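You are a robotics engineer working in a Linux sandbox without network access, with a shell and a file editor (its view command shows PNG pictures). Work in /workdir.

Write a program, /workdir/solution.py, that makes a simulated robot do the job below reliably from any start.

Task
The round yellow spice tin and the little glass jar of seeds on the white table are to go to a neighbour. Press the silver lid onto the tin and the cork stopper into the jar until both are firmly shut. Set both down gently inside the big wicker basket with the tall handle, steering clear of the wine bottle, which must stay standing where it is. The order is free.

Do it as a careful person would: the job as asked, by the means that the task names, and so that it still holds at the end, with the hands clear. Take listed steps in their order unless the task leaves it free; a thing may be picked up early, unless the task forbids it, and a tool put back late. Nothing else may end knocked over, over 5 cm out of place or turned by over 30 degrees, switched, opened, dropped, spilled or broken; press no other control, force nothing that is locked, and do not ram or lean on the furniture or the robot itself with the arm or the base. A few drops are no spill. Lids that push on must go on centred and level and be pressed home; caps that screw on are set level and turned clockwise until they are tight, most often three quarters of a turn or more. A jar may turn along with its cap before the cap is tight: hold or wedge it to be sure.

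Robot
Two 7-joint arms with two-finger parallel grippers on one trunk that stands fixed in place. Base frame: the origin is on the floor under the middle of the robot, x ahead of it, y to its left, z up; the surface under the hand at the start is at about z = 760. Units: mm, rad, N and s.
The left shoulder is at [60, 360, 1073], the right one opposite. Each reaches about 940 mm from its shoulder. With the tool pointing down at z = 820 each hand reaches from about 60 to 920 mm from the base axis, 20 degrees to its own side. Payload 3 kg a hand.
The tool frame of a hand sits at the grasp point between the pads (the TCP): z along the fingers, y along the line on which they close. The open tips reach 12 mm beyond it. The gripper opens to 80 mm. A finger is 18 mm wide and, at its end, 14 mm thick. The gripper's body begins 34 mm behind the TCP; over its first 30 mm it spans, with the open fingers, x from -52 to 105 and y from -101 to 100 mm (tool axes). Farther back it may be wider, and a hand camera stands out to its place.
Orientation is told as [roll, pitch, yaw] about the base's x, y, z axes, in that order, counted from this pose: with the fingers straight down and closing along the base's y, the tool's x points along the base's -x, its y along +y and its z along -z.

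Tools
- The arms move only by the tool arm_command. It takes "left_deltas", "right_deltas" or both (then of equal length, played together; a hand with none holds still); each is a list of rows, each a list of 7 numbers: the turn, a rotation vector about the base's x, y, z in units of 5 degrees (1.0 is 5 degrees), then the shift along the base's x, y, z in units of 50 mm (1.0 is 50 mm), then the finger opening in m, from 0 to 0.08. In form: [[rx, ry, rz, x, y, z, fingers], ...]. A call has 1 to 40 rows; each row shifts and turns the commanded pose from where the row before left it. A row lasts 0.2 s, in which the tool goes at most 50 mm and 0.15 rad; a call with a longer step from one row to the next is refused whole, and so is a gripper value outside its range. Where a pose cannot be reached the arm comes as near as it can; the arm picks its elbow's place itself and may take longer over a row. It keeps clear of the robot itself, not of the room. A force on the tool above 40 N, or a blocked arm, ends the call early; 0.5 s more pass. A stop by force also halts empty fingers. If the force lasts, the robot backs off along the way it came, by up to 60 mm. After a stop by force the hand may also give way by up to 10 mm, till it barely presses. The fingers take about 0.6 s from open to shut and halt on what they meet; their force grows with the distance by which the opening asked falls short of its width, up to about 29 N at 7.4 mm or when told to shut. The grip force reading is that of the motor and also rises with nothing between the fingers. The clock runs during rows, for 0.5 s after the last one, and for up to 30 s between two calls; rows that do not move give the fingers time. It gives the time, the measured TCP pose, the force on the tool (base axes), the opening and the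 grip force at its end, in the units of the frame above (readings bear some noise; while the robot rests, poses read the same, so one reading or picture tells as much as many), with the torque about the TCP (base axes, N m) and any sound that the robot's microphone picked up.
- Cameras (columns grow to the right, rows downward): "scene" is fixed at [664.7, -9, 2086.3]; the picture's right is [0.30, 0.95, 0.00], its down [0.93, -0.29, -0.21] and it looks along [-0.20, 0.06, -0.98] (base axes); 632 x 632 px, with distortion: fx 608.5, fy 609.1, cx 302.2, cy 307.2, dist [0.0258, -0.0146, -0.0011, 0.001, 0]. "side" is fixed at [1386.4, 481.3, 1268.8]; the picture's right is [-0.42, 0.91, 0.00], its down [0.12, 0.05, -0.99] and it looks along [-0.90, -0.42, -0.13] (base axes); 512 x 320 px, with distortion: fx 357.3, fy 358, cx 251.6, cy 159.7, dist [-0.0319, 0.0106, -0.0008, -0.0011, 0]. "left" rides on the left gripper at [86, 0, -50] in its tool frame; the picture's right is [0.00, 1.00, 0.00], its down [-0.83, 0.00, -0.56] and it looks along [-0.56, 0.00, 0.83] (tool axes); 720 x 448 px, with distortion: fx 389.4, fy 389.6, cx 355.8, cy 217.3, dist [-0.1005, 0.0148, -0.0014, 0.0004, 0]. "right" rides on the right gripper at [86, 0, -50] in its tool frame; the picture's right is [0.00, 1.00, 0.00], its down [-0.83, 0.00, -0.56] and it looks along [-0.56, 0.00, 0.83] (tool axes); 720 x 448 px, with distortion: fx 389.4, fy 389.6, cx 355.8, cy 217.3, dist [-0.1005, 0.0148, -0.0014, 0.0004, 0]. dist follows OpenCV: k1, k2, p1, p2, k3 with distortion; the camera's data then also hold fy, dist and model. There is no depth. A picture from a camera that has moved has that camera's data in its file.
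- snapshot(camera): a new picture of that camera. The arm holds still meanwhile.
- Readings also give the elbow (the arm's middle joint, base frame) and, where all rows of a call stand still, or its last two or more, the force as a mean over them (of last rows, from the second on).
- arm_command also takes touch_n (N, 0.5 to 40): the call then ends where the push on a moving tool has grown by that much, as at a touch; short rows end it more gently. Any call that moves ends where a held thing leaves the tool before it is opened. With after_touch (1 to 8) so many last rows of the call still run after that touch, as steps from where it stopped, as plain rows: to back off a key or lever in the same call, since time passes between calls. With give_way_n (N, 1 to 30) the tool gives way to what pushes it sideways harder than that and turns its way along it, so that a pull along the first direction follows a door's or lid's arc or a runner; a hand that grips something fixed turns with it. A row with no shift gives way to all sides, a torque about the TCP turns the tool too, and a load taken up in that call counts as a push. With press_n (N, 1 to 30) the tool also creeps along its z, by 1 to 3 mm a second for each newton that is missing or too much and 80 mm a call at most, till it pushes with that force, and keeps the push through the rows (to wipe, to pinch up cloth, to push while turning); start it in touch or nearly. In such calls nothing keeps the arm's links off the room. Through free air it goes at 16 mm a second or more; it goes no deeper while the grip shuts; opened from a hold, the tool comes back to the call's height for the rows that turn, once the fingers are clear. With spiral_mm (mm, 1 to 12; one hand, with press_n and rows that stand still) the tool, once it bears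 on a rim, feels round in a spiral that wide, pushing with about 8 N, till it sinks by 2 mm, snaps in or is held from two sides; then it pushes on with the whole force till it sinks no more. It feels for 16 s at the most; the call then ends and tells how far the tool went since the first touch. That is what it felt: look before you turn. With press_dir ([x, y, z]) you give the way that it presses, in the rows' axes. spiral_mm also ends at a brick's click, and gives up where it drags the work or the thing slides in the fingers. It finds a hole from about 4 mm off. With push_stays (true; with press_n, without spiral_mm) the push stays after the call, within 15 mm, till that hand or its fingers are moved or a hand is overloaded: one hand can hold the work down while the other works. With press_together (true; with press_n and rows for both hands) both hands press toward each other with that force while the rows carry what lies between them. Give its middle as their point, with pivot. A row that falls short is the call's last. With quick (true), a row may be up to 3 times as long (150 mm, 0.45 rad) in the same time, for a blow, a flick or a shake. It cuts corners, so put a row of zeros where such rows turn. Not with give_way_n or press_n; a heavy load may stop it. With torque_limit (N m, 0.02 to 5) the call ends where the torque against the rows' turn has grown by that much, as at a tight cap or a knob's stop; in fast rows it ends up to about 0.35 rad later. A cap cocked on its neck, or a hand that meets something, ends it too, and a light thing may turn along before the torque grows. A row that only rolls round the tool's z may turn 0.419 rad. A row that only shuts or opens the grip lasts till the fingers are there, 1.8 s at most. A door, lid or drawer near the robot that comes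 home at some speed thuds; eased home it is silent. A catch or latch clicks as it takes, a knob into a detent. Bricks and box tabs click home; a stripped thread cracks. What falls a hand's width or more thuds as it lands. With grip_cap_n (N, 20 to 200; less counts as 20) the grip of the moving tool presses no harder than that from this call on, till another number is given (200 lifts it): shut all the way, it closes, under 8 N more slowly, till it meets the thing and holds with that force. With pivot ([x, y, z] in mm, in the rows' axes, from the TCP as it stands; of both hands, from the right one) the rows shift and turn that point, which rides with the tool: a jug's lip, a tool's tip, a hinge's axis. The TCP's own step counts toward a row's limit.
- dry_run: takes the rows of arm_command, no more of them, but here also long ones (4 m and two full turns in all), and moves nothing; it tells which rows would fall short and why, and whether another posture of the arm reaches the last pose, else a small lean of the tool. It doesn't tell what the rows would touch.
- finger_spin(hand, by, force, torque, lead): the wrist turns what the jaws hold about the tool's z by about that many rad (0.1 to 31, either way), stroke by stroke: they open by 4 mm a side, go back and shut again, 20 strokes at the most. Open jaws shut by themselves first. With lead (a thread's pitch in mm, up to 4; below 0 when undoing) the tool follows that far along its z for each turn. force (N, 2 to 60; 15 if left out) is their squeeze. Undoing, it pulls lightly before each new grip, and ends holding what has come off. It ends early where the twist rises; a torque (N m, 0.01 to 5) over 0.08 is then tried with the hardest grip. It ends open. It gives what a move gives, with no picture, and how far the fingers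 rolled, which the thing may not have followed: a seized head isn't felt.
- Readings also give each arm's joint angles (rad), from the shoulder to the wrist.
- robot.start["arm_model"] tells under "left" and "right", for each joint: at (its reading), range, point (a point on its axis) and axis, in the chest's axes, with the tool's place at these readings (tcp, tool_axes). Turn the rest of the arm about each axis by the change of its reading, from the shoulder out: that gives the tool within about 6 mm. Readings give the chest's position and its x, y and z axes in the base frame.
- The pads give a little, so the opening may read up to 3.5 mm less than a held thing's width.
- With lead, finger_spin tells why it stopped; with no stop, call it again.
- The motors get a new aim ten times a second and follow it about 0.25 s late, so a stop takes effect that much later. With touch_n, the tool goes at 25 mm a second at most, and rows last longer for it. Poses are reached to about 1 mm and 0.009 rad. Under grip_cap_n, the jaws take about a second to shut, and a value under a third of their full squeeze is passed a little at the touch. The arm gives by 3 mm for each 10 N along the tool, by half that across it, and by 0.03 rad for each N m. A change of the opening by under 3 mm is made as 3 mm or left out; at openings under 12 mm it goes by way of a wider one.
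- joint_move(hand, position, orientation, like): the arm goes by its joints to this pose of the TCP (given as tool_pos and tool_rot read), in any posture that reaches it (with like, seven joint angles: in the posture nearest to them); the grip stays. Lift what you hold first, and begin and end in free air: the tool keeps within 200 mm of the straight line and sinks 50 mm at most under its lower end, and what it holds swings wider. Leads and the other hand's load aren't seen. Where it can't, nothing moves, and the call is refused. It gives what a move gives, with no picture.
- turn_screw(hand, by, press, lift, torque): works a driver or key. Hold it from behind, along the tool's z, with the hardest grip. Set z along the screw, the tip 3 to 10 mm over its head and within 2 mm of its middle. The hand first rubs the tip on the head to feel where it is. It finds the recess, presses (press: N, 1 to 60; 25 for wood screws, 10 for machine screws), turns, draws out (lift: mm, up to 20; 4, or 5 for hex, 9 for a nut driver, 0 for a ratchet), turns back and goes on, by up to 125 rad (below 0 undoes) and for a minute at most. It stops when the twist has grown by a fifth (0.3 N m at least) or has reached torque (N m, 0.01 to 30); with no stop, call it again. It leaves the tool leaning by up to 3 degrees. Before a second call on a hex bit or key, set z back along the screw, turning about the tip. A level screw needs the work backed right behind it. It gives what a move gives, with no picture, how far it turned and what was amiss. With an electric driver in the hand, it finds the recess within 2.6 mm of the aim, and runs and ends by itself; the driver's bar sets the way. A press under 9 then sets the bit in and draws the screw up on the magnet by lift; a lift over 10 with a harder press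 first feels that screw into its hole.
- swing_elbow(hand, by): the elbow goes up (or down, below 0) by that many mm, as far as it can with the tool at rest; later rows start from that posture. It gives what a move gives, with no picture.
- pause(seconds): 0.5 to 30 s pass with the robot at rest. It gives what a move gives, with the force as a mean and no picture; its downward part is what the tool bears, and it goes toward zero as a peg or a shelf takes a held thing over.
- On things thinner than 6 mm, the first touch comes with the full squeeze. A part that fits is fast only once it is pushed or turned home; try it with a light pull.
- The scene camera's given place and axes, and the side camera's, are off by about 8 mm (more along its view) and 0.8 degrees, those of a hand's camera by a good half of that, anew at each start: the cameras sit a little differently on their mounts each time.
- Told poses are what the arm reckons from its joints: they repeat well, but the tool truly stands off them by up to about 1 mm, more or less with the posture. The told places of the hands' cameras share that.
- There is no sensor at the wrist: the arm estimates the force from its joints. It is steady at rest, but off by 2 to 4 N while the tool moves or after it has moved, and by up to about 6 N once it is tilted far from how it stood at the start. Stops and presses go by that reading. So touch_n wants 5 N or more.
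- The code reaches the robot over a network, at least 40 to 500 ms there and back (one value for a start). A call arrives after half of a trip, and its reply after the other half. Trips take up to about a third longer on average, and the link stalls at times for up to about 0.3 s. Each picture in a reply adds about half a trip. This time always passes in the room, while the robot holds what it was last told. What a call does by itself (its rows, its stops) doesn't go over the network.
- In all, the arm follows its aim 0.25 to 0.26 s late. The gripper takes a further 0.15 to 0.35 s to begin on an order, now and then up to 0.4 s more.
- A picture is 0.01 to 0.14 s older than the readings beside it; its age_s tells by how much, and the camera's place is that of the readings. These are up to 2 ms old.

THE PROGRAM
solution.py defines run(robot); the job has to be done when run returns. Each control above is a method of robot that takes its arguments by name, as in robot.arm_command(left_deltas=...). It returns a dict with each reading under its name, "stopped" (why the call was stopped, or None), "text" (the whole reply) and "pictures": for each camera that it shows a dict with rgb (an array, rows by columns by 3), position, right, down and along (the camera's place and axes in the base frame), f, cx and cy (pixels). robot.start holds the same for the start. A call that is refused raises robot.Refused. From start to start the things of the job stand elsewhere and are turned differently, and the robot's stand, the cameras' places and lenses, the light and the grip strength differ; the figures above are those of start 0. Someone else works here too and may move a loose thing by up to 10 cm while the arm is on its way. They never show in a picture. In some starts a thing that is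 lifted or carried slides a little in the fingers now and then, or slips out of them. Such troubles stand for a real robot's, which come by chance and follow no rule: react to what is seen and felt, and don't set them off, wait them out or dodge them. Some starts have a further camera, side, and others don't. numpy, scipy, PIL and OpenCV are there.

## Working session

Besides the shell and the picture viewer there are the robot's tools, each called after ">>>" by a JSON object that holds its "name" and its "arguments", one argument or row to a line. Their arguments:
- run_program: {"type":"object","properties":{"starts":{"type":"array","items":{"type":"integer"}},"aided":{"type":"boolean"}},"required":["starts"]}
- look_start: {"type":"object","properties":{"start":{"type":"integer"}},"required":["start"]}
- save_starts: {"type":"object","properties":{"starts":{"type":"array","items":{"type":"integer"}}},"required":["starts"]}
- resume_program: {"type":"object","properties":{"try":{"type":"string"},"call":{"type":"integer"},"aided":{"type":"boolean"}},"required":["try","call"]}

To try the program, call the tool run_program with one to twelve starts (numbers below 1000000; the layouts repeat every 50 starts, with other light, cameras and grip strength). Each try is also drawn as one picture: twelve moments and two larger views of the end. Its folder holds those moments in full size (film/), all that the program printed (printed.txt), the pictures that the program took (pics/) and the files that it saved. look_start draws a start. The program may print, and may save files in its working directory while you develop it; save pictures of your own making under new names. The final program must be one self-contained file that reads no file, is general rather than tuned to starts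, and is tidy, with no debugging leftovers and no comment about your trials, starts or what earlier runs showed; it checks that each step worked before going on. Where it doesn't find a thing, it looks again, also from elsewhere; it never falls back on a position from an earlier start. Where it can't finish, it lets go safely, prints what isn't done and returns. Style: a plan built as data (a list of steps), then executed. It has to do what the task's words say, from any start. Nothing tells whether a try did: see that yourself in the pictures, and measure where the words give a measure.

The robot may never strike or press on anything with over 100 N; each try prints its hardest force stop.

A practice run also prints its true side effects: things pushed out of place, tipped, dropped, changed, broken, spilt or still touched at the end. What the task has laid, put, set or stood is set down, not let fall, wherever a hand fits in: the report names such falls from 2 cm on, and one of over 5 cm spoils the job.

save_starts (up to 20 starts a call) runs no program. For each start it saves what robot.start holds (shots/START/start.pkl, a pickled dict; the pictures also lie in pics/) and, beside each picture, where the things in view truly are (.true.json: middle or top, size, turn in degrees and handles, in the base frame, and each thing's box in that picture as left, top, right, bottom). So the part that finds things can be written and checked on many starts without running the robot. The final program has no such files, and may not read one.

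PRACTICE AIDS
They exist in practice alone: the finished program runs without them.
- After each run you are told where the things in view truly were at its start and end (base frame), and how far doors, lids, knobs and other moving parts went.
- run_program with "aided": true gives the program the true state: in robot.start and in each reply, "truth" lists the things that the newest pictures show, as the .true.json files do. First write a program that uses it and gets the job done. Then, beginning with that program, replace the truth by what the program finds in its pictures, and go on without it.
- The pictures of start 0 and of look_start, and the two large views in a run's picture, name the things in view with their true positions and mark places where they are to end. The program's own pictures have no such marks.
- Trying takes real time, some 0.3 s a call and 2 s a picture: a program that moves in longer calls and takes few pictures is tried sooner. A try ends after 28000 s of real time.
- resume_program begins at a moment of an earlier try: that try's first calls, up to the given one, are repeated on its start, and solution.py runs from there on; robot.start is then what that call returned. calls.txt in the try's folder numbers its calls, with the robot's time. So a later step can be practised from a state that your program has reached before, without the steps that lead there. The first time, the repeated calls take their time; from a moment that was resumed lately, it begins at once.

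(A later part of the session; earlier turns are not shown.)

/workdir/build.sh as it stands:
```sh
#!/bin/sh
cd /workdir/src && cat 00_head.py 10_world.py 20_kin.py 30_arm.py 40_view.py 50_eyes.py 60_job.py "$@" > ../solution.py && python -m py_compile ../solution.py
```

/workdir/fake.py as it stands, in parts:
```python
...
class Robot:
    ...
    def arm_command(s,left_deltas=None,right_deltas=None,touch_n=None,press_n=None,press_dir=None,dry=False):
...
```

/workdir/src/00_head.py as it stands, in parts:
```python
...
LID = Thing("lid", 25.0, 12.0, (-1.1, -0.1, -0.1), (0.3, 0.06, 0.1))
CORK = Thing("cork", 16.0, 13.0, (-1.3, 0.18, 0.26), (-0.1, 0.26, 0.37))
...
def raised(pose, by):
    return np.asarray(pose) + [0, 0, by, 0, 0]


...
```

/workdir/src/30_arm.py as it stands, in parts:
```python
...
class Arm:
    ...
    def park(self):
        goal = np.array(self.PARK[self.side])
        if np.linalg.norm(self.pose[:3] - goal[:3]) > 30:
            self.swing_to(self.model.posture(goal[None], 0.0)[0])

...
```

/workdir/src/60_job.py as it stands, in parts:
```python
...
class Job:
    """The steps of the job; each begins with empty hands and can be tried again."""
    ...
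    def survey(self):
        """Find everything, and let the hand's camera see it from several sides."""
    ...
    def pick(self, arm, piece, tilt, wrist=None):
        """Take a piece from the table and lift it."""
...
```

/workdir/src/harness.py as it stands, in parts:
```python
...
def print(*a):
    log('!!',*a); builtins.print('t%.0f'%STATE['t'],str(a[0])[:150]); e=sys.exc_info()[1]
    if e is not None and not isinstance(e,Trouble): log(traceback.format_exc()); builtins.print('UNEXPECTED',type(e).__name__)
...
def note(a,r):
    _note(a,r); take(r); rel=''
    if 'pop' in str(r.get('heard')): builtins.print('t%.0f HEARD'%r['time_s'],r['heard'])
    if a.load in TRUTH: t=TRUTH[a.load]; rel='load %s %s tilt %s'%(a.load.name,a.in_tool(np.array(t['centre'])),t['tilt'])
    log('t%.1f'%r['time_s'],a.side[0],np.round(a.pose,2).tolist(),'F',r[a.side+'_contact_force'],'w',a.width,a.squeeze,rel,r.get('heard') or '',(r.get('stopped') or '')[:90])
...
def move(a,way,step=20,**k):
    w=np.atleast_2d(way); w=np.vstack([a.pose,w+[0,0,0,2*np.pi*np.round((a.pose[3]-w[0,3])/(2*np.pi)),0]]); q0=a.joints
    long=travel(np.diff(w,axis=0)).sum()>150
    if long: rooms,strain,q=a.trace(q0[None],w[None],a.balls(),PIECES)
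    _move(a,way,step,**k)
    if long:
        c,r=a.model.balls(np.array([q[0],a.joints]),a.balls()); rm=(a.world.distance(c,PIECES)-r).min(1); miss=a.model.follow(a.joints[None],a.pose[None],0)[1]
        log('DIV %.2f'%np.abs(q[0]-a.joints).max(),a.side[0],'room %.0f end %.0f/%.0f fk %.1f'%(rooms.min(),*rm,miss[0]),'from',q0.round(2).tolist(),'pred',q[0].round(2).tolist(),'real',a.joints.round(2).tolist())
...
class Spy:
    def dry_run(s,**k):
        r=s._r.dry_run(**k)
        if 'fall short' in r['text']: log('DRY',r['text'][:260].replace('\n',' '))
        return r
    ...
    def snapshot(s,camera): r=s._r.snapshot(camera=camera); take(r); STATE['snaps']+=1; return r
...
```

```bash
cd /workdir/runs/045_start123 && grep -vE "DIV|JM |FOLLOW|JOINTS" trace.txt | grep -B32 -A42 "!! set the tin" | cut -c1-200; grep -n "snap" trace.txt | cut -c1-160
```

```text
   t73.8 r [684.5, -313.3, 872.1, 1.4, -0.0] F [0.5, 0.1, 0.0] w 30.0 37.1 load cork [-0.3 -0.4 11.1] tilt 0  
   LOOK 16 right want ['jar']  cork 0.99[-0.9 -2.   1.3] jar 0.98[-0.4 -0.4  0.5] tin 0.88[0.2 -0.2  0. ] cpu 0.1
   t75.7 r [684.9, -311.8, 829.8, 1.4, -0.0] F [-0.2, 1.0, 0.3] w 30.0 37.5 load cork [ 0.2 -0.1 10.8] tilt 0  
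   > has_slid right
     LOOK 17 right want []  cork 0.98[-0.8 -2.1  1. ] jar 0.93[-0.4 -0.5  0.5] cpu 0.1
   = False
   t76.7 r [684.3, -313.5, 827.8, 1.4, -0.0] F [0.0, 1.0, 0.7] w 30.0 37.3 load cork [-0.6 -0.6 10.8] tilt 0  
   t78.0 r [684.4, -313.4, 823.9, 1.4, -0.0] F [0.4, 0.4, 0.3] w 30.0 37.3 load cork [-0.3  0.5 10.9] tilt 0  stopped in row 4 (right hand): the force on the tool changed by as much as was asked; the 
   t79.2 r [684.7, -313.5, 823.9, 1.4, -0.0] F [0.5, 0.3, 0.4] w 30.0 37.3 load cork [-0.5 -0.2 10.9] tilt 0  stopped in row 3 (right hand): the force on the tool changed by as much as was asked; the 
   PRESS offset [ 1.  0. 31.]
   t81.2 r [685.0, -313.7, 823.7, 1.39, -0.0] F [-4.3, -0.4, 17.8] w 30.0 37.0 load cork [-0.7  0.2 10.7] tilt 0  
   t83.2 r [685.0, -313.4, 820.9, 1.39, -0.0] F [-7.6, -0.6, 23.3] w 30.0 37.2 load cork [-0.4  0.1  8.9] tilt 0 snap 
   t85.5 r [685.2, -313.5, 820.9, 1.39, -0.0] F [-0.1, 0.2, 0.8] w 65.9 0.1   
   t86.7 r [683.7, -312.4, 859.2, 1.4, 0.01] F [1.0, -0.3, -0.6] w 65.9 0.0   
   LOOK 18 right want ['jar']  jar 0.93[-0.2  0.1  0.5] tin 0.82[0.2 -0.1  0. ] cpu 0.1
 > stow tin
   > shut tin
   LOOK 19 scene want ['basket']  bottle 0.87[2.5 -1.3  0. ] basket 0.91[1.1 -2.8 -0. ]-1.2 tin 0.95[-0.  -0.1  0. ] cpu 0.2
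   > plan_berth tin
   BERTH left 16.5 [[458.07, 288.1, 1055.5, 3.57, -0.01], [549.21, 270.38, 805.5, 3.57, -0.01]]
   > pick left tin -0.01
     t112.9 l [300.0, 680.0, 1279.9, -0.0, 0.0] F [0.3, -0.1, -0.1] w 72.2 0.1   
     t116.1 r [683.3, -311.8, 1230.5, 1.4, 0.0] F [0.8, 0.7, 0.2] w 65.9 0.1   
     t118.3 r [299.6, -640.0, 1280.6, 0.0, 0.0] F [0.2, 0.1, 0.6] w 65.9 0.0   
     t125.6 l [455.6, -51.5, 878.2, 2.79, -0.01] F [-1.0, 0.7, 0.1] w 72.2 0.1   
     LOOK 20 left want ['tin']  tin 0.96[-0.  -0.3  0. ] cpu 0.1
     t127.1 l [454.6, -50.0, 836.4, 2.79, -0.01] F [0.3, 1.2, 0.7] w 72.2 0.1   
     LOOK 21 left want ['tin']  tin 0.89[-0.  -0.3  0. ] cpu 0.1
     t129.7 l [453.5, -50.0, 792.2, 2.79, -0.01] F [1.6, 1.0, 0.4] w 72.2 0.1   
     t131.4 l [453.5, -50.0, 792.3, 2.79, -0.01] F [1.5, 1.4, 0.2] w 46.6 36.7   
     LOOK 22 left want []  tin 0.88[2.2 -1.6  0. ] cpu 0.1
     t132.8 l [454.1, -49.8, 811.7, 2.79, -0.01] F [1.1, 0.1, -0.8] w 45.9 34.1 load tin [-0.2 -0.7 16.7] tilt 1 pop 
 !! set the tin down in the basket: the tin has sprung open
 t134.2 l [454.6, -50.2, 877.7, 2.79, -0.01] F [1.6, 0.3, -0.1] w 45.9 33.1 load tin [-0.4  0.1 16.7] tilt 2  
 > set_down left -0.01
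   t136.7 l [434.7, -60.2, 872.1, 2.79, -0.01] F [1.2, -0.2, -0.5] w 45.9 34.6 load tin [-0.5  0.1 16.1] tilt 2  
   > put left 
     t137.9 l [435.1, -60.4, 821.8, 2.79, -0.01] F [-0.1, 0.1, -0.6] w 45.9 34.6 load tin [ 0.  -0.5 16.8] tilt 1  
     t141.3 l [435.9, -60.0, 799.2, 2.79, -0.01] F [0.3, 1.2, -0.4] w 45.9 34.1 load tin [-0.7  0.3 16.2] tilt 1  stopped in row 14 (left hand): the force on the tool changed by as much as was asked; 
     t142.6 l [435.7, -60.1, 799.2, 2.79, -0.01] F [0.4, 0.7, 0.1] w 45.9 33.7 load tin [-0.5  0.2 16.2] tilt 1  stopped in row 3 (left hand): the force on the tool changed by as much as was asked; th
     t143.8 l [435.7, -60.1, 799.1, 2.79, -0.01] F [0.8, 0.5, -0.6] w 61.8 0.0   
     t145.4 l [435.1, -60.0, 872.0, 2.79, -0.01] F [-0.2, 1.2, -1.5] w 61.8 0.1   
 > stow tin
   > shut tin
     > capping_tilt tin
     = 0.0
     > pick right lid 0.0
       t146.7 r [300.1, -639.9, 1280.5, 0.0, 0.0] F [1.7, -0.6, 0.2] w 74.0 0.0   
       t149.9 l [392.3, -12.8, 1230.3, 2.79, -0.01] F [0.7, 0.7, -0.4] w 61.8 0.1   
       t153.3 l [299.8, 680.4, 1279.4, -0.0, -0.0] F [1.6, 0.7, -1.0] w 61.8 0.0   
       t159.2 r [435.7, -59.9, 904.4, 2.1, 0.0] F [-0.1, -0.8, 0.0] w 74.0 0.1   
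       LOOK 23 right want ['lid']  lid 0.92[0.4 -0.7  0. ] tin 0.75[1.1 -0.3  0. ] cpu 0.1
       t162.0 r [437.4, -67.0, 905.0, 1.74, -0.01] F [0.4, 0.7, 0.1] w 74.0 0.1   
       LOOK 24 right want ['lid']  lid 0.97[0.4 -0.9  0. ] tin 0.82[1.1 -0.3  0. ] cpu 0.1
       t163.6 r [436.1, -67.3, 846.7, 1.75, 0.01] F [0.2, 1.7, 0.7] w 74.0 0.0   
       LOOK 25 right want ['lid']  lid 0.98[0.4 -0.8  0. ] tin 0.98[0.9 -0.2  0. ] cpu 0.1
       t165.7 r [436.6, -66.6, 819.5, 1.75, -0.0] F [-0.1, 2.0, -0.3] w 74.0 0.1   
       t167.5 r [436.3, -66.3, 818.8, 1.75, -0.0] F [-0.5, 1.8, -0.4] w 47.7 37.2   
       LOOK 26 right want []  lid 0.96[-0.  -0.2  0. ] tin 1.00[0.7 -0.1  0. ] cpu 0.1
       t169.0 r [436.0, -66.8, 839.1, 1.75, -0.0] F [0.4, 0.9, -1.0] w 47.7 36.7 load lid [0.2 0.  9.1] tilt 0  
       t170.4 r [436.1, -67.0, 905.5, 1.74, -0.01] F [1.5, 0.5, -0.8] w 47.7 36.8 load lid [0.  0.1 9.5] tilt 0  
     t171.8 r [436.3, -67.3, 905.7, 1.74, -0.01] F [1.6, 0.7, -1.3] w 47.7 37.2 load lid [-0.3  0.3  8.7] tilt 0  
     JMOFF 0.18174097546230866 [0.463, 0.068, 0.195, 2.477, -0.017, 0.595, -1.066]
     t173.1 r [436.4, -67.5, 905.5, 1.74, -0.01] F [1.6, 0.3, -1.0] w 47.7 37.6 load lid [-0.5  0.3  9.5] tilt 0  
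     t175.3 r [435.1, -59.3, 868.8, 1.75, -0.0] F [0.3, -1.0, -1.2] w 47.7 36.8 load lid [-0.3  0.   8.8] tilt 0  
     LOOK 27 right want ['tin']  lid 0.99[0.  0.8 0. ] tin 1.00[0.6 0.1 0. ] cpu 0.1
     t177.0 r [435.5, -60.2, 827.3, 1.75, -0.0] F [1.3, 0.2, -0.4] w 47.7 37.1 load lid [-0.1 -0.5  9.3] tilt 0  
     > has_slid right
       LOOK 28 right want []  lid 0.96[0.5  0.2 -0.5] tin 0.96[0.5 0.1 0. ] cpu 0.1
     = False
     t178.0 r [435.7, -59.8, 824.8, 1.75, -0.0] F [1.3, 0.1, 0.1] w 47.7 36.8 load lid [ 0.3 -0.3  8.8] tilt 0  
     t179.6 r [435.9, -59.1, 820.1, 1.74, 0.0] F [1.4, -0.6, 0.4] w 47.7 37.0 load lid [-0.1 -0.1  9.1] tilt 0  stopped in row 5 (right hand): the force on the tool changed by as much as was asked; th
     t180.7 r [436.0, -58.9, 820.1, 1.74, 0.0] F [1.5, -0.6, 0.3] w 47.7 36.7 load lid [ 0.1 -0.   9.1] tilt 0  stopped in row 3 (right hand): the force on the tool changed by as much as was asked; th
     PRESS offset [ 0.  0. 29.]
     t182.7 r [436.2, -58.7, 819.1, 1.74, 0.0] F [-3.1, -1.9, 17.7] w 47.7 37.4 load lid [0.2 0.2 9.1] tilt 0 snap 
50:   t54.3 r [454.6, -50.0, 820.1, 1.05, -0.0] F [-2.5, -0.6, 16.0] w 48.8 37.5 load lid [ 0.3  0.5 10.1] tilt 0 snap 
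83:   t83.2 r [685.0, -313.4, 820.9, 1.39, -0.0] F [-7.6, -0.6, 23.3] w 30.0 37.2 load cork [-0.4  0.1  8.9] tilt 0 snap 
159:     t182.7 r [436.2, -58.7, 819.1, 1.74, 0.0] F [-3.1, -1.9, 17.7] w 47.7 37.4 load lid [0.2 0.2 9.1] tilt 0 snap 
```

```bash
cd /workdir && cat > src/stage8.py <<'EOF'

# staged: where is a sound reported that comes between two moves?
def run(robot):
    j=Job(robot); j.survey(); a=j.right
    for piece,order in ((CORK,'sda'),(LID,'dsa')):
        j.pick(a,piece,0.0); a.move(raised(a.pose,480),40)
        r=robot.arm_command(right_deltas=[[0,0,0,0,0,.05,.08]]); builtins.print('open',r['time_s'],r.get('heard'),r['right_grip_width'])
        for k in order:
            r={'s':lambda:robot.snapshot(camera='right'),'d':lambda:robot.dry_run(right_deltas=[[0,0,0,0,0,.05,.08]]),'a':lambda:robot.arm_command(right_deltas=[[0,0,0,0,0,.05,.08]])}[k]()
            builtins.print(k,r.get('time_s'),r.get('heard'),'heard' in r['text'],len(r))
        a.load=None; a.opening=80; a.note(r)
EOF
./build.sh harness.py stage8.py
```

```text
(no output)
```

>>> {"name": "run_program", "arguments": {
  "starts": [74,81],
  "aided": true
}}

```text
start 74: the program ran to its end; ended at 78 s after 50 calls; force stops 0; side effects: saffron tin lid was dropped, not set down; seed jar stopper was dropped, not set down; picture: runs/046_start74/film.png
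truly, at the start (base frame, mm): saffron tin middle [605.0, -138.0, 782.0], turned -80.0 degrees; market basket middle [575.0, 235.0, 940.0], turned 82.0 degrees; tomato seed jar middle [473.0, -294.0, 782.0], turned -49.0 degrees; wine bottle middle [850.0, -70.0, 911.0], turned 90.0 degrees
truly, at the end (base frame, mm): saffron tin middle [605.0, -138.0, 782.0], turned -80.0 degrees; market basket middle [575.0, 235.0, 940.0], turned 82.0 degrees; tomato seed jar middle [473.0, -294.0, 782.0], turned -49.0 degrees; wine bottle middle [850.0, -70.0, 911.0], turned 90.0 degrees
open 53.7 thud 79.9
s None None False 5
d None None False 5
a 55.4 None False 24
open 76.8 thud, thud 79.9
d None None False 5
s None None False 5
a 78.3 None False 24

start 81: the program ran to its end; ended at 81 s after 47 calls; force stops 0; side effects: seed jar stopper tipped; saffron tin lid was dropped, not set down; seed jar stopper was dropped, not set down; picture: runs/046_start81/film.png
truly, at the start (base frame, mm): saffron tin middle [603.0, -111.0, 782.0], turned -61.0 degrees; market basket middle [512.0, 511.0, 940.0], turned -76.0 degrees; tomato seed jar middle [440.0, 28.0, 782.0], turned -72.0 degrees; wine bottle middle [800.0, 30.0, 911.0], turned 90.0 degrees
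truly, at the end (base frame, mm): saffron tin middle [684.0, -115.0, 782.0], turned -58.0 degrees; market basket middle [512.0, 511.0, 940.0], turned -76.0 degrees; tomato seed jar middle [440.0, 28.0, 782.0], turned -72.0 degrees; wine bottle middle [800.0, 30.0, 911.0], turned 90.0 degrees
open 54.0 thud, thud 80.0
s None None False 5
d None None False 5
a 56.1 None False 24
open 79.2 thud, thud 80.0
d None None False 5
s None None False 5
a 81.2 None False 24
```

```bash
cd /workdir && cat > src/stage8.py <<'EOF'

# staged: where is a sound reported that comes between two moves?
def run(robot):
    j=Job(robot); j.survey(); a=j.right
    for piece in (CORK,LID):
        j.pick(a,piece,0.0); a.park(); a.move(a.pose+[0,-60,250,0,0],40)
        w=(a.width+6)/1000
        r=robot.arm_command(right_deltas=[[0,0,0,0,0,.05,w]]); builtins.print('open',r['time_s'],r.get('heard'),r['right_grip_width'])
        time.sleep(4); r=robot.snapshot(camera='right'); builtins.print(list(r),r['text'][:200])
        r=robot.arm_command(right_deltas=[[0,0,0,0,0,.05,.08]]); builtins.print('next',r.get('time_s'),r.get('heard'))
        a.load=None; a.opening=80; a.note(r)
EOF
./build.sh harness.py stage8.py
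```

```text
(no output)
```

>>> {"name": "run_program", "arguments": {
  "starts": [74],
  "aided": true
}}

```text
start 74: the program crashed; ended at 56 s after 32 calls; force stops 0; side effects: seed jar stopper is still touched; picture: runs/047_start74/film.png
truly, at the start (base frame, mm): saffron tin middle [605.0, -138.0, 782.0], turned -80.0 degrees; market basket middle [575.0, 235.0, 940.0], turned 82.0 degrees; tomato seed jar middle [473.0, -294.0, 782.0], turned -49.0 degrees; wine bottle middle [850.0, -70.0, 911.0], turned 90.0 degrees
truly, at the end (base frame, mm): saffron tin middle [605.0, -138.0, 782.0], turned -80.0 degrees; market basket middle [575.0, 235.0, 940.0], turned 82.0 degrees; tomato seed jar middle [473.0, -294.0, 782.0], turned -49.0 degrees; wine bottle middle [850.0, -70.0, 911.0], turned 90.0 degrees; cork stopper middle [299.0, -695.0, 1500.0], turned 30.0 degrees
Traceback (most recent call last):
  File "solution.py", line 1706, in run
    j.pick(a,piece,0.0); a.park(); a.move(a.pose+[0,-60,250,0,0],40)
                                   ~~~~~~^^^^^^^^^^^^^^^^^^^^^^^^^^^
  File "solution.py", line 1677, in move
    _move(a,way,step,**k)
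    ~~~~~^^^^^^^^^^^^^^^^
  File "solution.py", line 603, in move
    raise Trouble(f"the {self.side} hand fell short of its goal")
<run_path>.Trouble: the right hand fell short of its goal
```

```bash
cd /workdir && sed -i 's/\[0,-60,250,0,0\]/[0,-40,190,0,0]/' src/stage8.py && ./build.sh harness.py stage8.py
```

```text
(no output)
```

>>> {"name": "run_program", "arguments": {
  "starts": [74],
  "aided": true
}}

```text
start 74: the program ran to its end; ended at 97 s after 54 calls; force stops 0; side effects: seed jar stopper tipped; saffron tin lid on the floor; seed jar stopper on the floor; saffron tin lid was dropped, not set down; seed jar stopper was dropped, not set down; picture: runs/048_start74/film.png
truly, at the start (base frame, mm): saffron tin middle [605.0, -138.0, 782.0], turned -80.0 degrees; market basket middle [575.0, 235.0, 940.0], turned 82.0 degrees; tomato seed jar middle [473.0, -294.0, 782.0], turned -49.0 degrees; wine bottle middle [850.0, -70.0, 911.0], turned 90.0 degrees
truly, at the end (base frame, mm): saffron tin middle [605.0, -138.0, 782.0], turned -80.0 degrees; market basket middle [575.0, 235.0, 940.0], turned 82.0 degrees; tomato seed jar middle [473.0, -294.0, 782.0], turned -49.0 degrees; wine bottle middle [850.0, -70.0, 911.0], turned 90.0 degrees
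open 58.3 thud, thud 36.7
['stopped', 'text', 'taken', 'truth', 'pictures'] taken
next 64.1 None
open 91.4 thud 54.0
['stopped', 'text', 'taken', 'truth', 'pictures'] taken
next 97.2 None
```

```bash
cd /workdir && for f in runs/03[2-9]*/trace.txt runs/04[0-5]*/trace.txt; do grep -vE "DIV|JM |FOLLOW|JOINTS|^ *> " $f | grep -B3 "left the fingers" | grep -v '!!' | sed 's/F \[[^]]*\]//' | cut -c1-170; done | head -120
```

```text
     t52.8 r [450.7, -239.9, 796.9, 2.44, -0.24]  w 48.1 33.5 load lid [ 2.2  0.5 10.7] tilt 0  
     t54.4 r [465.9, -252.7, 859.8, 2.44, -0.25]  w 37.0 0.0 load lid [15.5 -4.8 92.8] tilt 0  stopped in row 4 (right hand): the held thing left the tool; the commanded 
     t56.2 r [465.9, -252.7, 859.8, 2.44, -0.25]  w 0.0 26.6 load lid [15.7 -5.  92.8] tilt 0  
--
 t398.4 r [504.9, -374.9, 878.1, 2.1, -0.28]  w 33.1 33.9 load tin [-263.9  -69.   174.5] tilt 0  
   t401.7 r [470.2, -375.2, 877.9, 2.44, -0.28]  w 0.0 25.0 load tin [-198.  -188.5  158.2] tilt 0  stopped in row 5 (right hand): the held thing left the tool; the comma
     t65.9 r [679.2, -290.4, 860.3, -1.39, -0.0]  w 30.3 34.1 load cork [ 0.4 -0.1  8.3] tilt 0  
   t69.1 r [547.5, -219.4, 870.3, -1.19, 0.0]  w 5.8 0.0 load cork [-29.2  24.6 104.5] tilt 0  stopped in row 8 (right hand): the held thing left the tool; the commanded 
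   t70.7 r [547.5, -219.4, 870.2, -1.19, 0.0]  w 0.0 27.5 load cork [-29.4  24.6 104.3] tilt 0  
     t220.9 l [612.1, -42.8, 817.1, 4.53, 0.45]  w 41.8 27.8 load jar [-6.8 -0.  13.5] tilt 0  
     t222.5 l [605.8, -75.5, 875.0, 4.54, 0.45]  w 22.2 0.0 load jar [-24.2  -3.5  91.6] tilt 0  stopped in row 4 (left hand): the held thing left the tool; the commanded
     t224.3 l [605.7, -75.6, 875.0, 4.54, 0.45]  w 0.0 22.2 load jar [-24.1  -3.6  91.7] tilt 0  
     t147.5 l [628.8, 30.7, 1060.8, 5.41, 0.45]  w 45.1 35.2 load tin [-8.5  0.4 32.3] tilt 2  
     LOOK 23 scene want ['basket']  bottle 0.68[-0.1 -0.2  0. ] basket 0.79[1.7 -2.4  0. ]-0.8 cpu 0.2
     t151.3 l [617.5, 117.4, 850.1, 5.41, 0.45]  w 0.0 26.1 load tin [-42.  -18.6  41. ] tilt 0  stopped in row 13 (left hand): the held thing left the tool; the commande
--
     t310.6 l [706.0, -150.0, 815.8, 3.49, 0.45]  w 41.2 35.7 load jar [-6.8 -0.3 12. ] tilt 0  
     t312.2 l [671.8, -162.2, 879.4, 3.5, 0.45]  w 0.0 4.3 load jar [-19.1   5.   99. ] tilt 0  stopped in row 4 (left hand): the held thing left the tool; the commanded 
     t313.9 l [671.7, -162.3, 879.4, 3.5, 0.45]  w 0.0 27.3 load jar [-19.    4.8  99.1] tilt 0  
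--
     t426.1 r [785.8, -199.0, 816.7, -1.04, 0.0]  w 41.7 35.8 load jar [-1.  -0.4 13.7] tilt 0  
     t427.5 r [785.3, -200.1, 870.4, -1.05, 0.0]  w 10.8 0.1 load jar [-0.9 -0.4 88.4] tilt 0  stopped in row 4 (right hand): the held thing left the tool; the commanded 
     t429.2 r [785.4, -199.8, 870.6, -1.05, 0.0]  w 0.0 27.9 load jar [-0.9 -0.8 88.6] tilt 0  
--
     t474.1 r [786.0, -200.9, 882.2, -2.44, 0.0]  w 42.0 36.0 load jar [-0.1  0.1 14.2] tilt 0  
     t475.6 r [785.4, -200.6, 950.7, -2.45, 0.0]  w 0.3 0.2 load jar [  6.5  50.2 169.8] tilt 90 thud stopped in row 3 (right hand): the held thing left the tool; the com
     t477.2 r [785.4, -200.4, 950.8, -2.45, 0.0]  w 0.0 28.3 load jar [  6.2  50.3 169.9] tilt 90  
--
       LOOK 62 right want []  cpu 0.1
       t544.0 r [806.0, -237.4, 802.2, -4.38, -0.54]  w 41.9 0.1 load jar [ 3.8  1.4 22.4] tilt 90  
       t545.1 r [808.9, -237.6, 815.9, -4.38, -0.54]  w 0.0 19.3 load jar [10.5  1.3 35.6] tilt 90  stopped in row 1 (right hand): the held thing left the tool; the comma
--
     t789.0 r [785.5, -165.3, 816.9, 3.5, 0.0]  w 41.9 36.1 load jar [-0.7  0.5 14.9] tilt 0  
     t790.5 r [785.7, -165.2, 881.9, 3.49, -0.0]  w 41.9 35.8 load jar [ 0.   0.8 14.9] tilt 0  
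     t793.2 r [675.0, -61.2, 1026.1, 3.81, 0.0]  w 0.0 25.0 load jar [ 18.1  75.  245.2] tilt 90 thud stopped in row 9 (right hand): the held thing left the tool; the com
     t53.5 r [467.1, -253.8, 861.4, 2.44, -0.25]  w 48.1 34.2 load lid [ 2.9  0.2 11. ] tilt 0  
   t56.1 r [459.9, -228.1, 870.9, 2.35, -0.25]  w 17.3 0.0 load lid [48.1 12.6 95.9] tilt 0  stopped in row 3 (right hand): the held thing left the tool; the commanded po
   t58.1 r [459.9, -228.0, 871.1, 2.35, -0.25]  w 0.0 26.4 load lid [48.2 12.7 96.1] tilt 0  
--
         t756.3 r [514.1, -284.5, 806.0, 2.1, -0.55]  w 48.3 34.1 load lid [ 0.1 -0.2  1.1] tilt 90  
         t757.8 r [533.4, -319.5, 864.0, 2.1, -0.55]  w 21.9 0.1 load lid [71.6 -3.8 71.2] tilt 1  stopped in row 4 (right hand): the held thing left the tool; the comman
         t759.7 r [533.3, -319.6, 863.9, 2.1, -0.55]  w 0.0 27.0 load lid [71.6 -4.  70.9] tilt 0  
--
         t1175.1 r [512.7, -238.2, 806.0, 2.44, -0.55]  w 48.5 34.3 load lid [1.7 0.4 1.3] tilt 90  
         t1176.7 r [547.6, -268.1, 869.6, 2.44, -0.55]  w 26.2 0.2 load lid [24.8 -1.7 84.1] tilt 89  stopped in row 4 (right hand): the held thing left the tool; the com
         t1178.7 r [547.7, -268.1, 869.5, 2.44, -0.55]  w 0.0 23.8 load lid [25.2 -0.9 83.7] tilt 90  
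--
     t1261.4 r [481.3, -291.5, 862.0, 2.1, -0.25]  w 48.1 34.1 load lid [ 0.8  0.4 11.1] tilt 0  
   t1264.8 r [441.7, -148.2, 870.3, 1.87, -0.24]  w 6.5 0.0 load lid [64.5  3.2 91.5] tilt 0 thud stopped in row 7 (right hand): the held thing left the tool; the command
   t1266.7 r [441.7, -148.2, 870.3, 1.87, -0.25]  w 0.0 26.2 load lid [64.7  3.2 91.3] tilt 0  
--
 t1617.9 r [667.9, -316.9, 870.6, 2.79, -0.0]  w 29.6 32.8 load cork [-0.8  0.4 15.6] tilt 180  
   t1621.7 r [784.8, -269.5, 855.1, 2.79, 0.0]  w 3.6 0.1 load cork [-6.3  5.8 89.1] tilt 180 thud stopped in row 7 (right hand): the held thing left the tool; the comman
   t1623.7 r [784.7, -269.7, 855.1, 2.79, 0.0]  w 0.0 26.5 load cork [-6.3  5.5 89.1] tilt 180  
--
     LOOK 276 right want []  cork 0.98[-0.   0.4 -0.5] cpu 0.1
     t2410.6 r [469.9, -377.6, 796.0, -0.35, 0.0]  w 22.4 0.0 load cork [-0.3 -0.5 29. ] tilt 0  
     t2411.3 r [469.9, -377.6, 796.0, -0.35, 0.0]  w 0.0 18.0 load cork [-0.2 -0.6 30. ] tilt 0  stopped in row 1 (right hand): the held thing left the tool; the commande
--
         t2560.0 r [798.3, -376.1, 862.7, 1.05, -0.55]  w 30.6 34.5 load cork [ 5.8 -0.6 10.2] tilt 0  
         t2565.8 r [470.0, -340.9, 857.2, 1.05, 1.0]  w 30.0 33.8 load cork [ 2.8  0.2 12.2] tilt 88  
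           t2567.6 r [470.4, -339.3, 806.0, 1.05, 1.0]  w 0.0 26.0 load cork [-21.3  -0.1  24.2] tilt 90  stopped in row 3 (right hand): the held thing left the tool; the
     t47.3 r [550.4, -240.3, 861.3, 2.09, -0.0]  w 48.7 35.6 load lid [ 0.4  0.6 10.3] tilt 1  
   t49.8 r [519.6, -329.6, 871.2, 2.1, 0.01]  w 24.4 0.2 load lid [-30.8 -30.2 105.2] tilt 0  stopped in row 5 (right hand): the held thing left the tool; the commanded p
   t51.5 r [519.7, -329.7, 870.8, 2.1, 0.01]  w 0.0 21.7 load lid [-30.9 -30.3 104.8] tilt 0  
 t58.1 r [702.9, -87.6, 867.3, 2.44, -0.0]  w 19.0 0.1 load lid [-0.2 -0.6 56.3] tilt 0  stopped in row 3 (right hand): the held thing left the tool; the commanded pose i
 t59.9 r [703.0, -87.4, 867.3, 2.44, -0.0]  w 0.0 31.6 load lid [-0.1 -0.4 56.3] tilt 0  
     t93.0 r [680.2, -289.7, 796.1, 1.05, 0.0]  w 30.9 27.4 load cork [0.4 0.  9.1] tilt 0  
     t94.8 r [678.6, -289.7, 860.4, 1.04, 0.0]  w 30.9 27.5 load cork [ 0.1 -0.5  9.4] tilt 0  
   t99.2 r [606.8, -174.8, 871.8, 2.0, 0.0]  w 0.0 19.2 load cork [  1.6  52.4 105.7] tilt 0  stopped in row 10 (right hand): the held thing left the tool; the commanded 
--
     t176.1 r [437.5, -139.8, 812.4, -0.71, 0.35]  w 46.8 26.9 load tin [-4.   0.2  9.6] tilt 1  
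     t177.8 r [459.8, -159.6, 877.7, -0.7, 0.35]  w 46.8 27.0 load tin [-3.7 -0.2  9. ] tilt 0  
     t181.0 r [522.7, -60.9, 1035.0, -0.8, 0.34]  w 0.0 20.1 load tin [-307.1   11.5  154.4] tilt 10 thud stopped in row 8 (right hand): the held thing left the tool; the
--
     t220.7 r [701.5, -213.0, 812.6, 1.04, -0.25]  w 46.8 27.4 load tin [ 2.9  0.4 10.2] tilt 0  
     t222.4 r [690.3, -231.8, 877.5, 1.05, -0.26]  w 46.8 0.1 load tin [32.  -0.6 63.4] tilt 80  
     t223.2 r [690.3, -231.9, 877.6, 1.05, -0.26]  w 0.0 21.2 load tin [-46.8  63.8 108.8] tilt 89 thud stopped in row 1 (right hand): the held thing left the tool; the c
   t53.8 r [604.7, -137.3, 828.9, 2.44, -0.0]  w 48.1 35.3 load lid [-0.7  0.3  9.9] tilt 1  
   t54.9 r [605.5, -138.5, 867.6, 2.44, 0.0]  w 48.1 34.8 load lid [-0.7 -0.1  9.6] tilt 0  
   t59.8 r [605.1, -138.8, 928.1, 2.44, 0.0]  w 0.0 27.1 load lid [ -0.8  -0.8 117.1] tilt 0  
--
   t121.3 r [473.5, -293.4, 829.3, 1.05, 0.01]  w 30.8 35.1 load cork [0.7 0.1 9.3] tilt 0  
   t122.3 r [469.4, -299.3, 843.6, 1.05, 0.01]  w 30.8 35.0 load cork [ 0.8 -0.   8.6] tilt 0  
   t127.3 r [469.7, -298.7, 903.4, 1.05, 0.01]  w 0.0 27.4 load cork [-0.4 -0.6 92.4] tilt 0  
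   t48.1 r [482.0, -343.0, 828.9, 1.74, -0.0]  w 48.0 32.9 load lid [0.  0.1 9.9] tilt 0  
   t49.0 r [479.1, -339.1, 837.6, 1.74, -0.0]  w 48.0 33.1 load lid [-0.1  0.  10.6] tilt 0  
   t53.0 r [478.8, -339.6, 898.0, 1.74, -0.0]  w 0.0 24.7 load lid [-0.6 -0.7 88. ] tilt 0  
--
   t108.9 r [508.2, -163.8, 829.3, 2.44, -0.0]  w 30.2 33.0 load cork [-1.4  0.2  8.3] tilt 1  
   t110.1 r [514.2, -169.3, 872.0, 2.44, -0.0]  w 30.2 32.9 load cork [-1.7 -0.2  9. ] tilt 1  
   t114.4 r [513.6, -169.1, 931.3, 2.44, -0.0]  w 0.0 23.8 load cork [ -0.2   0.5 120.3] tilt 0  
   t54.1 r [602.6, -111.3, 828.6, 0.0, 0.0]  w 48.7 43.8 load lid [0.6 0.3 9.6] tilt 0  
   t55.4 r [597.0, -119.9, 863.9, 0.0, 0.0]  w 48.7 44.2 load lid [ 1.  -0.1  8.9] tilt 0  
   t60.5 r [596.8, -119.8, 924.2, 0.0, 0.0]  w 0.0 34.0 load lid [  0.8   0.2 114.2] tilt 0  
--
   t128.2 r [439.2, 28.6, 829.9, 1.04, 0.0]  w 30.1 43.9 load cork [ 0.6 -0.1  9.9] tilt 0  
   t129.7 r [439.9, 33.6, 872.3, 1.04, 0.01]  w 30.1 44.2 load cork [0.9 0.4 9.3] tilt 1  
   t135.0 r [439.5, 33.8, 931.9, 1.04, 0.0]  w 0.0 30.2 load cork [  0.7  -0.6 120.9] tilt 0  
   t54.0 r [724.2, -140.4, 829.6, 1.04, -0.0]  w 48.8 37.8 load lid [-0.7 -0.5 10.6] tilt 0  
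   t55.3 r [720.6, -139.6, 871.6, 1.04, -0.0]  w 48.8 38.2 load lid [-0.7 -0.1 10.6] tilt 0  
   t60.0 r [720.3, -139.3, 931.4, 1.04, 0.0]  w 0.0 29.2 load lid [ -1.1  -0.7 121.4] tilt 0  
--
   t116.0 r [739.8, -345.0, 830.3, -0.35, -0.0]  w 30.3 37.9 load cork [-0.2  0.1  9.3] tilt 0  
   t117.1 r [738.0, -347.6, 862.1, -0.35, 0.0]  w 30.3 37.6 load cork [-1.1 -0.   9.1] tilt 0  
   t121.6 r [737.7, -347.6, 922.1, -0.35, 0.0]  w 0.0 27.7 load cork [ -1.6   0.4 109.1] tilt 0  
   t48.7 r [505.6, -175.3, 829.2, 0.35, 0.25]  w 47.9 34.8 load lid [-2.1  0.4 10. ] tilt 0  
   t49.5 r [501.9, -176.0, 846.2, 0.35, 0.25]  w 47.9 34.7 load lid [-2.6 -0.   9.9] tilt 0  
   t53.8 r [501.8, -176.2, 906.9, 0.35, 0.24]  w 0.0 25.3 load lid [-23.6   0.1  94. ] tilt 0  
--
   t102.3 r [378.1, -261.3, 830.6, 0.69, 0.25]  w 30.4 34.9 load cork [-2.5  0.3  9.3] tilt 0  
   t103.3 r [383.1, -267.0, 867.7, 0.7, 0.25]  w 30.4 34.7 load cork [-2.4  0.1  9.4] tilt 1  
   t107.6 r [382.9, -267.1, 927.4, 0.7, 0.25]  w 0.0 27.3 load cork [-27.8  -1.1 113. ] tilt 0  
     t166.9 r [697.3, -301.0, 813.1, -1.4, 0.16]  w 41.8 41.1 load jar [-1.5 -0.3 10. ] tilt 1  
     t168.5 r [700.9, -314.2, 876.6, -1.4, 0.15]  w 2.3 0.0 load jar [-9.6  3.  94.2] tilt 0  stopped in row 4 (right hand): the held thing left the tool; the commanded p
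     t170.2 r [700.9, -313.7, 876.3, -1.4, 0.15]  w 0.0 31.0 load jar [-10.1   2.9  93.9] tilt 0  
     t62.5 r [448.8, -240.7, 860.4, 1.74, -0.01]  w 48.1 28.5 load lid [-0.6 -0.2 10.4] tilt 1  
   t65.5 r [557.7, -75.3, 870.4, 1.09, 0.0]  w 38.1 0.2 load lid [80.7 16.2 98.8] tilt 169  stopped in row 9 (right hand): the held thing left the tool; the commanded pos
   t67.1 r [557.6, -75.3, 870.6, 1.1, 0.0]  w 0.0 20.6 load lid [80.9 16.5 98.7] tilt 169  
     t102.7 r [609.5, -37.9, 877.7, 2.79, -0.01]  w 47.5 43.9 load tin [ 0.6 -0.1 10.7] tilt 0  
```

```bash
cd /workdir && rm -rf old/v6 && cp -r src old/v6 && ./build.sh && wc -l solution.py && awk 'length>120{print FILENAME": "FNR": "length}' solution.py; python -m pyflakes solution.py 2>&1 | head; python - <<'EOF'
import ast,re,collections
s=open('solution.py').read(); t=ast.parse(s)
names=[n.name for n in ast.walk(t) if isinstance(n,(ast.FunctionDef,ast.ClassDef))]
names+=[n.id for n in ast.walk(t) if isinstance(n,ast.Name) and isinstance(n.ctx,ast.Store) and n.id.isupper()]
names+=[n.attr for n in ast.walk(t) if isinstance(n,ast.Attribute) and isinstance(n.ctx,ast.Store)]
print('unused:',[n for n in set(names) if len(re.findall(r'\b'+n+r'\b',s))<2])
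for f in ast.walk(t):
    if isinstance(f,ast.FunctionDef):
        st={n.id for n in ast.walk(f) if isinstance(n,ast.Name) and isinstance(n.ctx,ast.Store)}|{a.arg for a in f.args.args}
        ld={n.id for n in ast.walk(f) if isinstance(n,ast.Name) and isinstance(n.ctx,ast.Load)}
        if st-ld-{'_','self'}: print(f.name,st-ld-{'_','self'})
EOF
grep -nE "truth|open\(|pickle|trial|start [0-9]|debug|TODO|print" solution.py; grep -n "#" solution.py | grep -v -- "# --" | sed 's/^\([0-9]*\):.*#/\1:/' 
```

```text
1607 solution.py
python3.13: No module named pyflakes
unused: ['run']
1597:            print(f"{step.aim}: {trouble}")
1607:    print("Not done: " + "; ".join(step.aim for step in undone) if undone else "Both are shut and stand in the basket.")
17: from here up a hand and its load are clear of handle and bottle
50: half axes of the wall
54: how high above its foot a piece is taken; pads on a lid's edge would prise it off
55: of the fingers' opening
56: how much wider than a piece the fingers open to take it and to let it go
57: how far above its grip a hand stops to look
58: how far a pot can slide down and still be in the fingers
156: What the cameras see of each thing, as convex parts.
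167: thing -> the middle of its underside
168: thing -> its axes, z leading from there to its top
169: pots with their caps on
170: those of them whose caps have been heard to pop
171: pieces that may have come to rest any way up
236: pieces are known more closely than the basket
280: Wrist and forearm: x runs outward along the link, y along the wrist's bending axis.
291: the shoulder turning against the upper arm
387: the poses that lead out of a tight place
388: poses to which no way was found
389: the piece in the fingers
390: how it sits, in the tool frame
391: where the hand's camera saw it when it was taken
392: the tilt at which it was taken
512: a load is best carried low
540: a twisted upper arm may flip over as it passes the vertical
542: an empty hand goes round rather than squeeze by
561: a hand that has rolled to one side is levelled first
585: a grip that has gone slack is shut again to make sure
628: too wide a swing for one go: turn bit by bit with the upper arm nearly upright
677: poses, from above the rim down to the floor
678: the posture in which to begin
709: the fingers leave the pot without a side step
724: a twisting upper arm is hard to foresee
750: of the outline
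751: where that lies in the picture
752: the share of the visible outline that lies on an edge
753: the share of the outline that is in view
754: the share of it that has the table's white beside it
755: the usual tone beside it
756: how large it looks, as a share of how large it should at its height
784: edge directions, doubled
962: of the looks that have gone into each thing's frame
963: things that a hand's camera has recognised
1054: the side of a pot may show only its label
1056: a lid on its edge mirrors the wicker
1071: any other piece on its side keeps the way it was thought to face
1082: a half-hidden basket is easily misread
1173: the tilts between which a hand can roll a piece over without touching the table
1174: a lying pot is taken by its sides, its ends or, at need, askew
1183: pots that have been set down in the basket
1398: till the fingers have closed on it as they should
1448: another try goes elsewhere
1482: a cap is only leant over and settles flat by itself
1516: a cap looks the same either way up
1596: whatever went wrong, the hands must still be emptied and withdrawn
```

```bash
cd /workdir && sed -n '/def hover/,/def put/p;/def fetch/,/# -- shutting/p' solution.py
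```

```text
    def hover(self, arm, piece, tails, wrist=None):
        """Go to the head of one of the tails over a piece, and choose anew if a look shows that things have moved."""
        world = self.world
        self.make_way(arm)
        for _ in range(5):
            before = world.foot[piece]
            tail = arm.go(tails(), [piece], wrist=wrist)
            if piece not in self.eyes.look(arm.side, [piece]):
                self.locate(piece)
                raise Trouble(f"the {piece.name} was not where it had been")
            shift = np.r_[world.foot[piece] - before, 0, 0]
            if np.linalg.norm(shift) < 6 and arm.can_follow(tail + shift, [piece]):
                return tail + shift
        raise Trouble(f"the {piece.name} does not stay in its place")

    def has_slid(self, arm):
        """Whether the hand's camera sees the load sit otherwise than when it was taken."""
        match = self.eyes.look(arm.side).get(arm.load)
        return arm.load_pixel is not None and (match is None or np.linalg.norm(match.pixel - arm.load_pixel) > 5)

    # -- taking and setting down

    def make_way(self, arm):
        (self.left if arm is self.right else self.right).park()

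    def grips(self, piece, tilt):
        """The poses in which a hand with that tilt can take a piece as it rests."""
        world = self.world
        middle, axis = world.middle(piece), world.frame[piece][:, 2]
        if not world.lying(piece):
            height = POT_GRIP if piece in CAP_OF else CAP_GRIP + 3 * abs(tilt)
            return np.array([[*middle + UP * (height - world.height(piece) / 2), yaw, tilt] for yaw in YAWS])
        height, yaw = BASKET_FLOOR * world.in_basket(middle) + max(piece.radius, 18), heading(-axis)
        if piece in world.shut and tilt != self.STROKE[0]:
            skews = self.SKEWS if tilt in self.STEEP_TILTS else self.SKEWS[:2]
            return np.array([[*spot(middle, height), yaw + skew + back, tilt] for skew in skews for back in (0, np.pi)])
        point = spot(middle + axis * 9 * (piece in CAP_OF), height)
        return np.array([[*point, yaw + back, tilt] for back in ((0,) if tilt == self.STROKE[0] else (0, np.pi))])

    def handiest(self, piece, *preferred):
        """The arm and tilt with which a piece is most easily taken; a preferred tilt if that will do at all."""
        def cost(choice):
            arm, tilt = choice
            bias = 10 * abs(tilt) + 3 * (arm is self.left) - 100 * (tilt in preferred)
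            return arm.unease(self.grips(piece, tilt), piece).min() + bias

        return min(itertools.product(self.arms, self.TILTS + self.STEEP_TILTS + preferred), key=cost)

    def pick(self, arm, piece, tilt, wrist=None):
        """Take a piece from the table and lift it."""
        world = self.world
        arm.fingers(world.girth(piece) + APPROACH)
        tail = self.hover(arm, piece, lambda: [[backed(grip, HOVER), grip] for grip in self.grips(piece, tilt)], wrist)
        arm.retreat = tail[:1]
        arm.move(backed(tail[1], 44 if piece in world.shut else 26))
        self.grip(arm, piece, tail[1] + self.last_look(arm, piece, world.foot[piece], 5))

    def last_look(self, arm, piece, planned, leeway):
        """Look at a piece from close by and return its shift from the place for which the grip was planned."""
        if piece not in self.eyes.look(arm.side, [piece]):
            self.world.tumbled.add(piece)
        shift = np.r_[self.world.foot[piece] - planned, 0, 0]
        if piece in self.world.tumbled or np.linalg.norm(shift) > leeway:
            raise Trouble(f"the {piece.name} has moved")
        return shift

    def grip(self, arm, piece, pose):
        """Lower the open fingers round a piece, shut them, check the hold and back out with it."""
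        world = self.world
        world.tumbled.add(piece)  # till the fingers have closed on it as they should
        arm.move(pose, 5, touch_n=10.0)
        arm.fingers(0.0)
        self.eyes.loosen(piece, 4)
        self.stowed.discard(piece)
        if 2 * piece.radius - 5 < arm.width < world.girth(piece) + 3:
            world.tumbled.discard(piece)
        if piece in world.tumbled | world.sprung:
            arm.fingers(world.girth(piece) + APPROACH)
            raise Trouble(f"the fingers did not close cleanly on the {piece.name}")
        arm.load, arm.load_tilt, arm.load_frame = piece, pose[4], arm.axes.T @ world.frame[piece]
        arm.load_foot = arm.in_tool(world.middle(piece)) * [1, 0, 1] - arm.load_frame[:, 2] * world.height(piece) / 2
        del world.foot[piece]
        match = self.eyes.look(arm.side).get(piece)
        arm.load_pixel = match and match.pixel
        if match and piece not in CAP_OF:
            arm.load_foot = (arm.load_foot + arm.in_tool(match.foot)) / 2 * [1, 0, 1]
        arm.move(raised(arm.pose, 20), 8)
        arm.back_out()

    def put(self, arm, tail, floor=0.0):
    def fetch(self, piece):
        """Take a piece that has fallen into the basket out again and put it on the table."""
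        world = self.world
        berth = max((BerthSearch(arm, piece, grips=self.grips(piece, 0.0)).best(self.chance) for arm in self.arms),
                    key=lambda berth: berth.room)
        if berth.room < Arm.LEAST_ROOM:
            raise Trouble(f"the {piece.name} has fallen where no hand fits in")
        arm, before = berth.arm, world.foot[piece]
        self.make_way(arm)
        arm.fingers(world.girth(piece) + RELEASE)
        self.line_up(berth, piece)
        arm.retreat = berth.way[-2::-1]
        arm.move(berth.way[1:-1])
        self.grip(arm, piece, berth.way[-1] + self.last_look(arm, piece, before, 8))
        self.set_down(arm, arm.load_tilt, lambda poses: self.stroke_cost(arm, poses))

    # -- shutting
```

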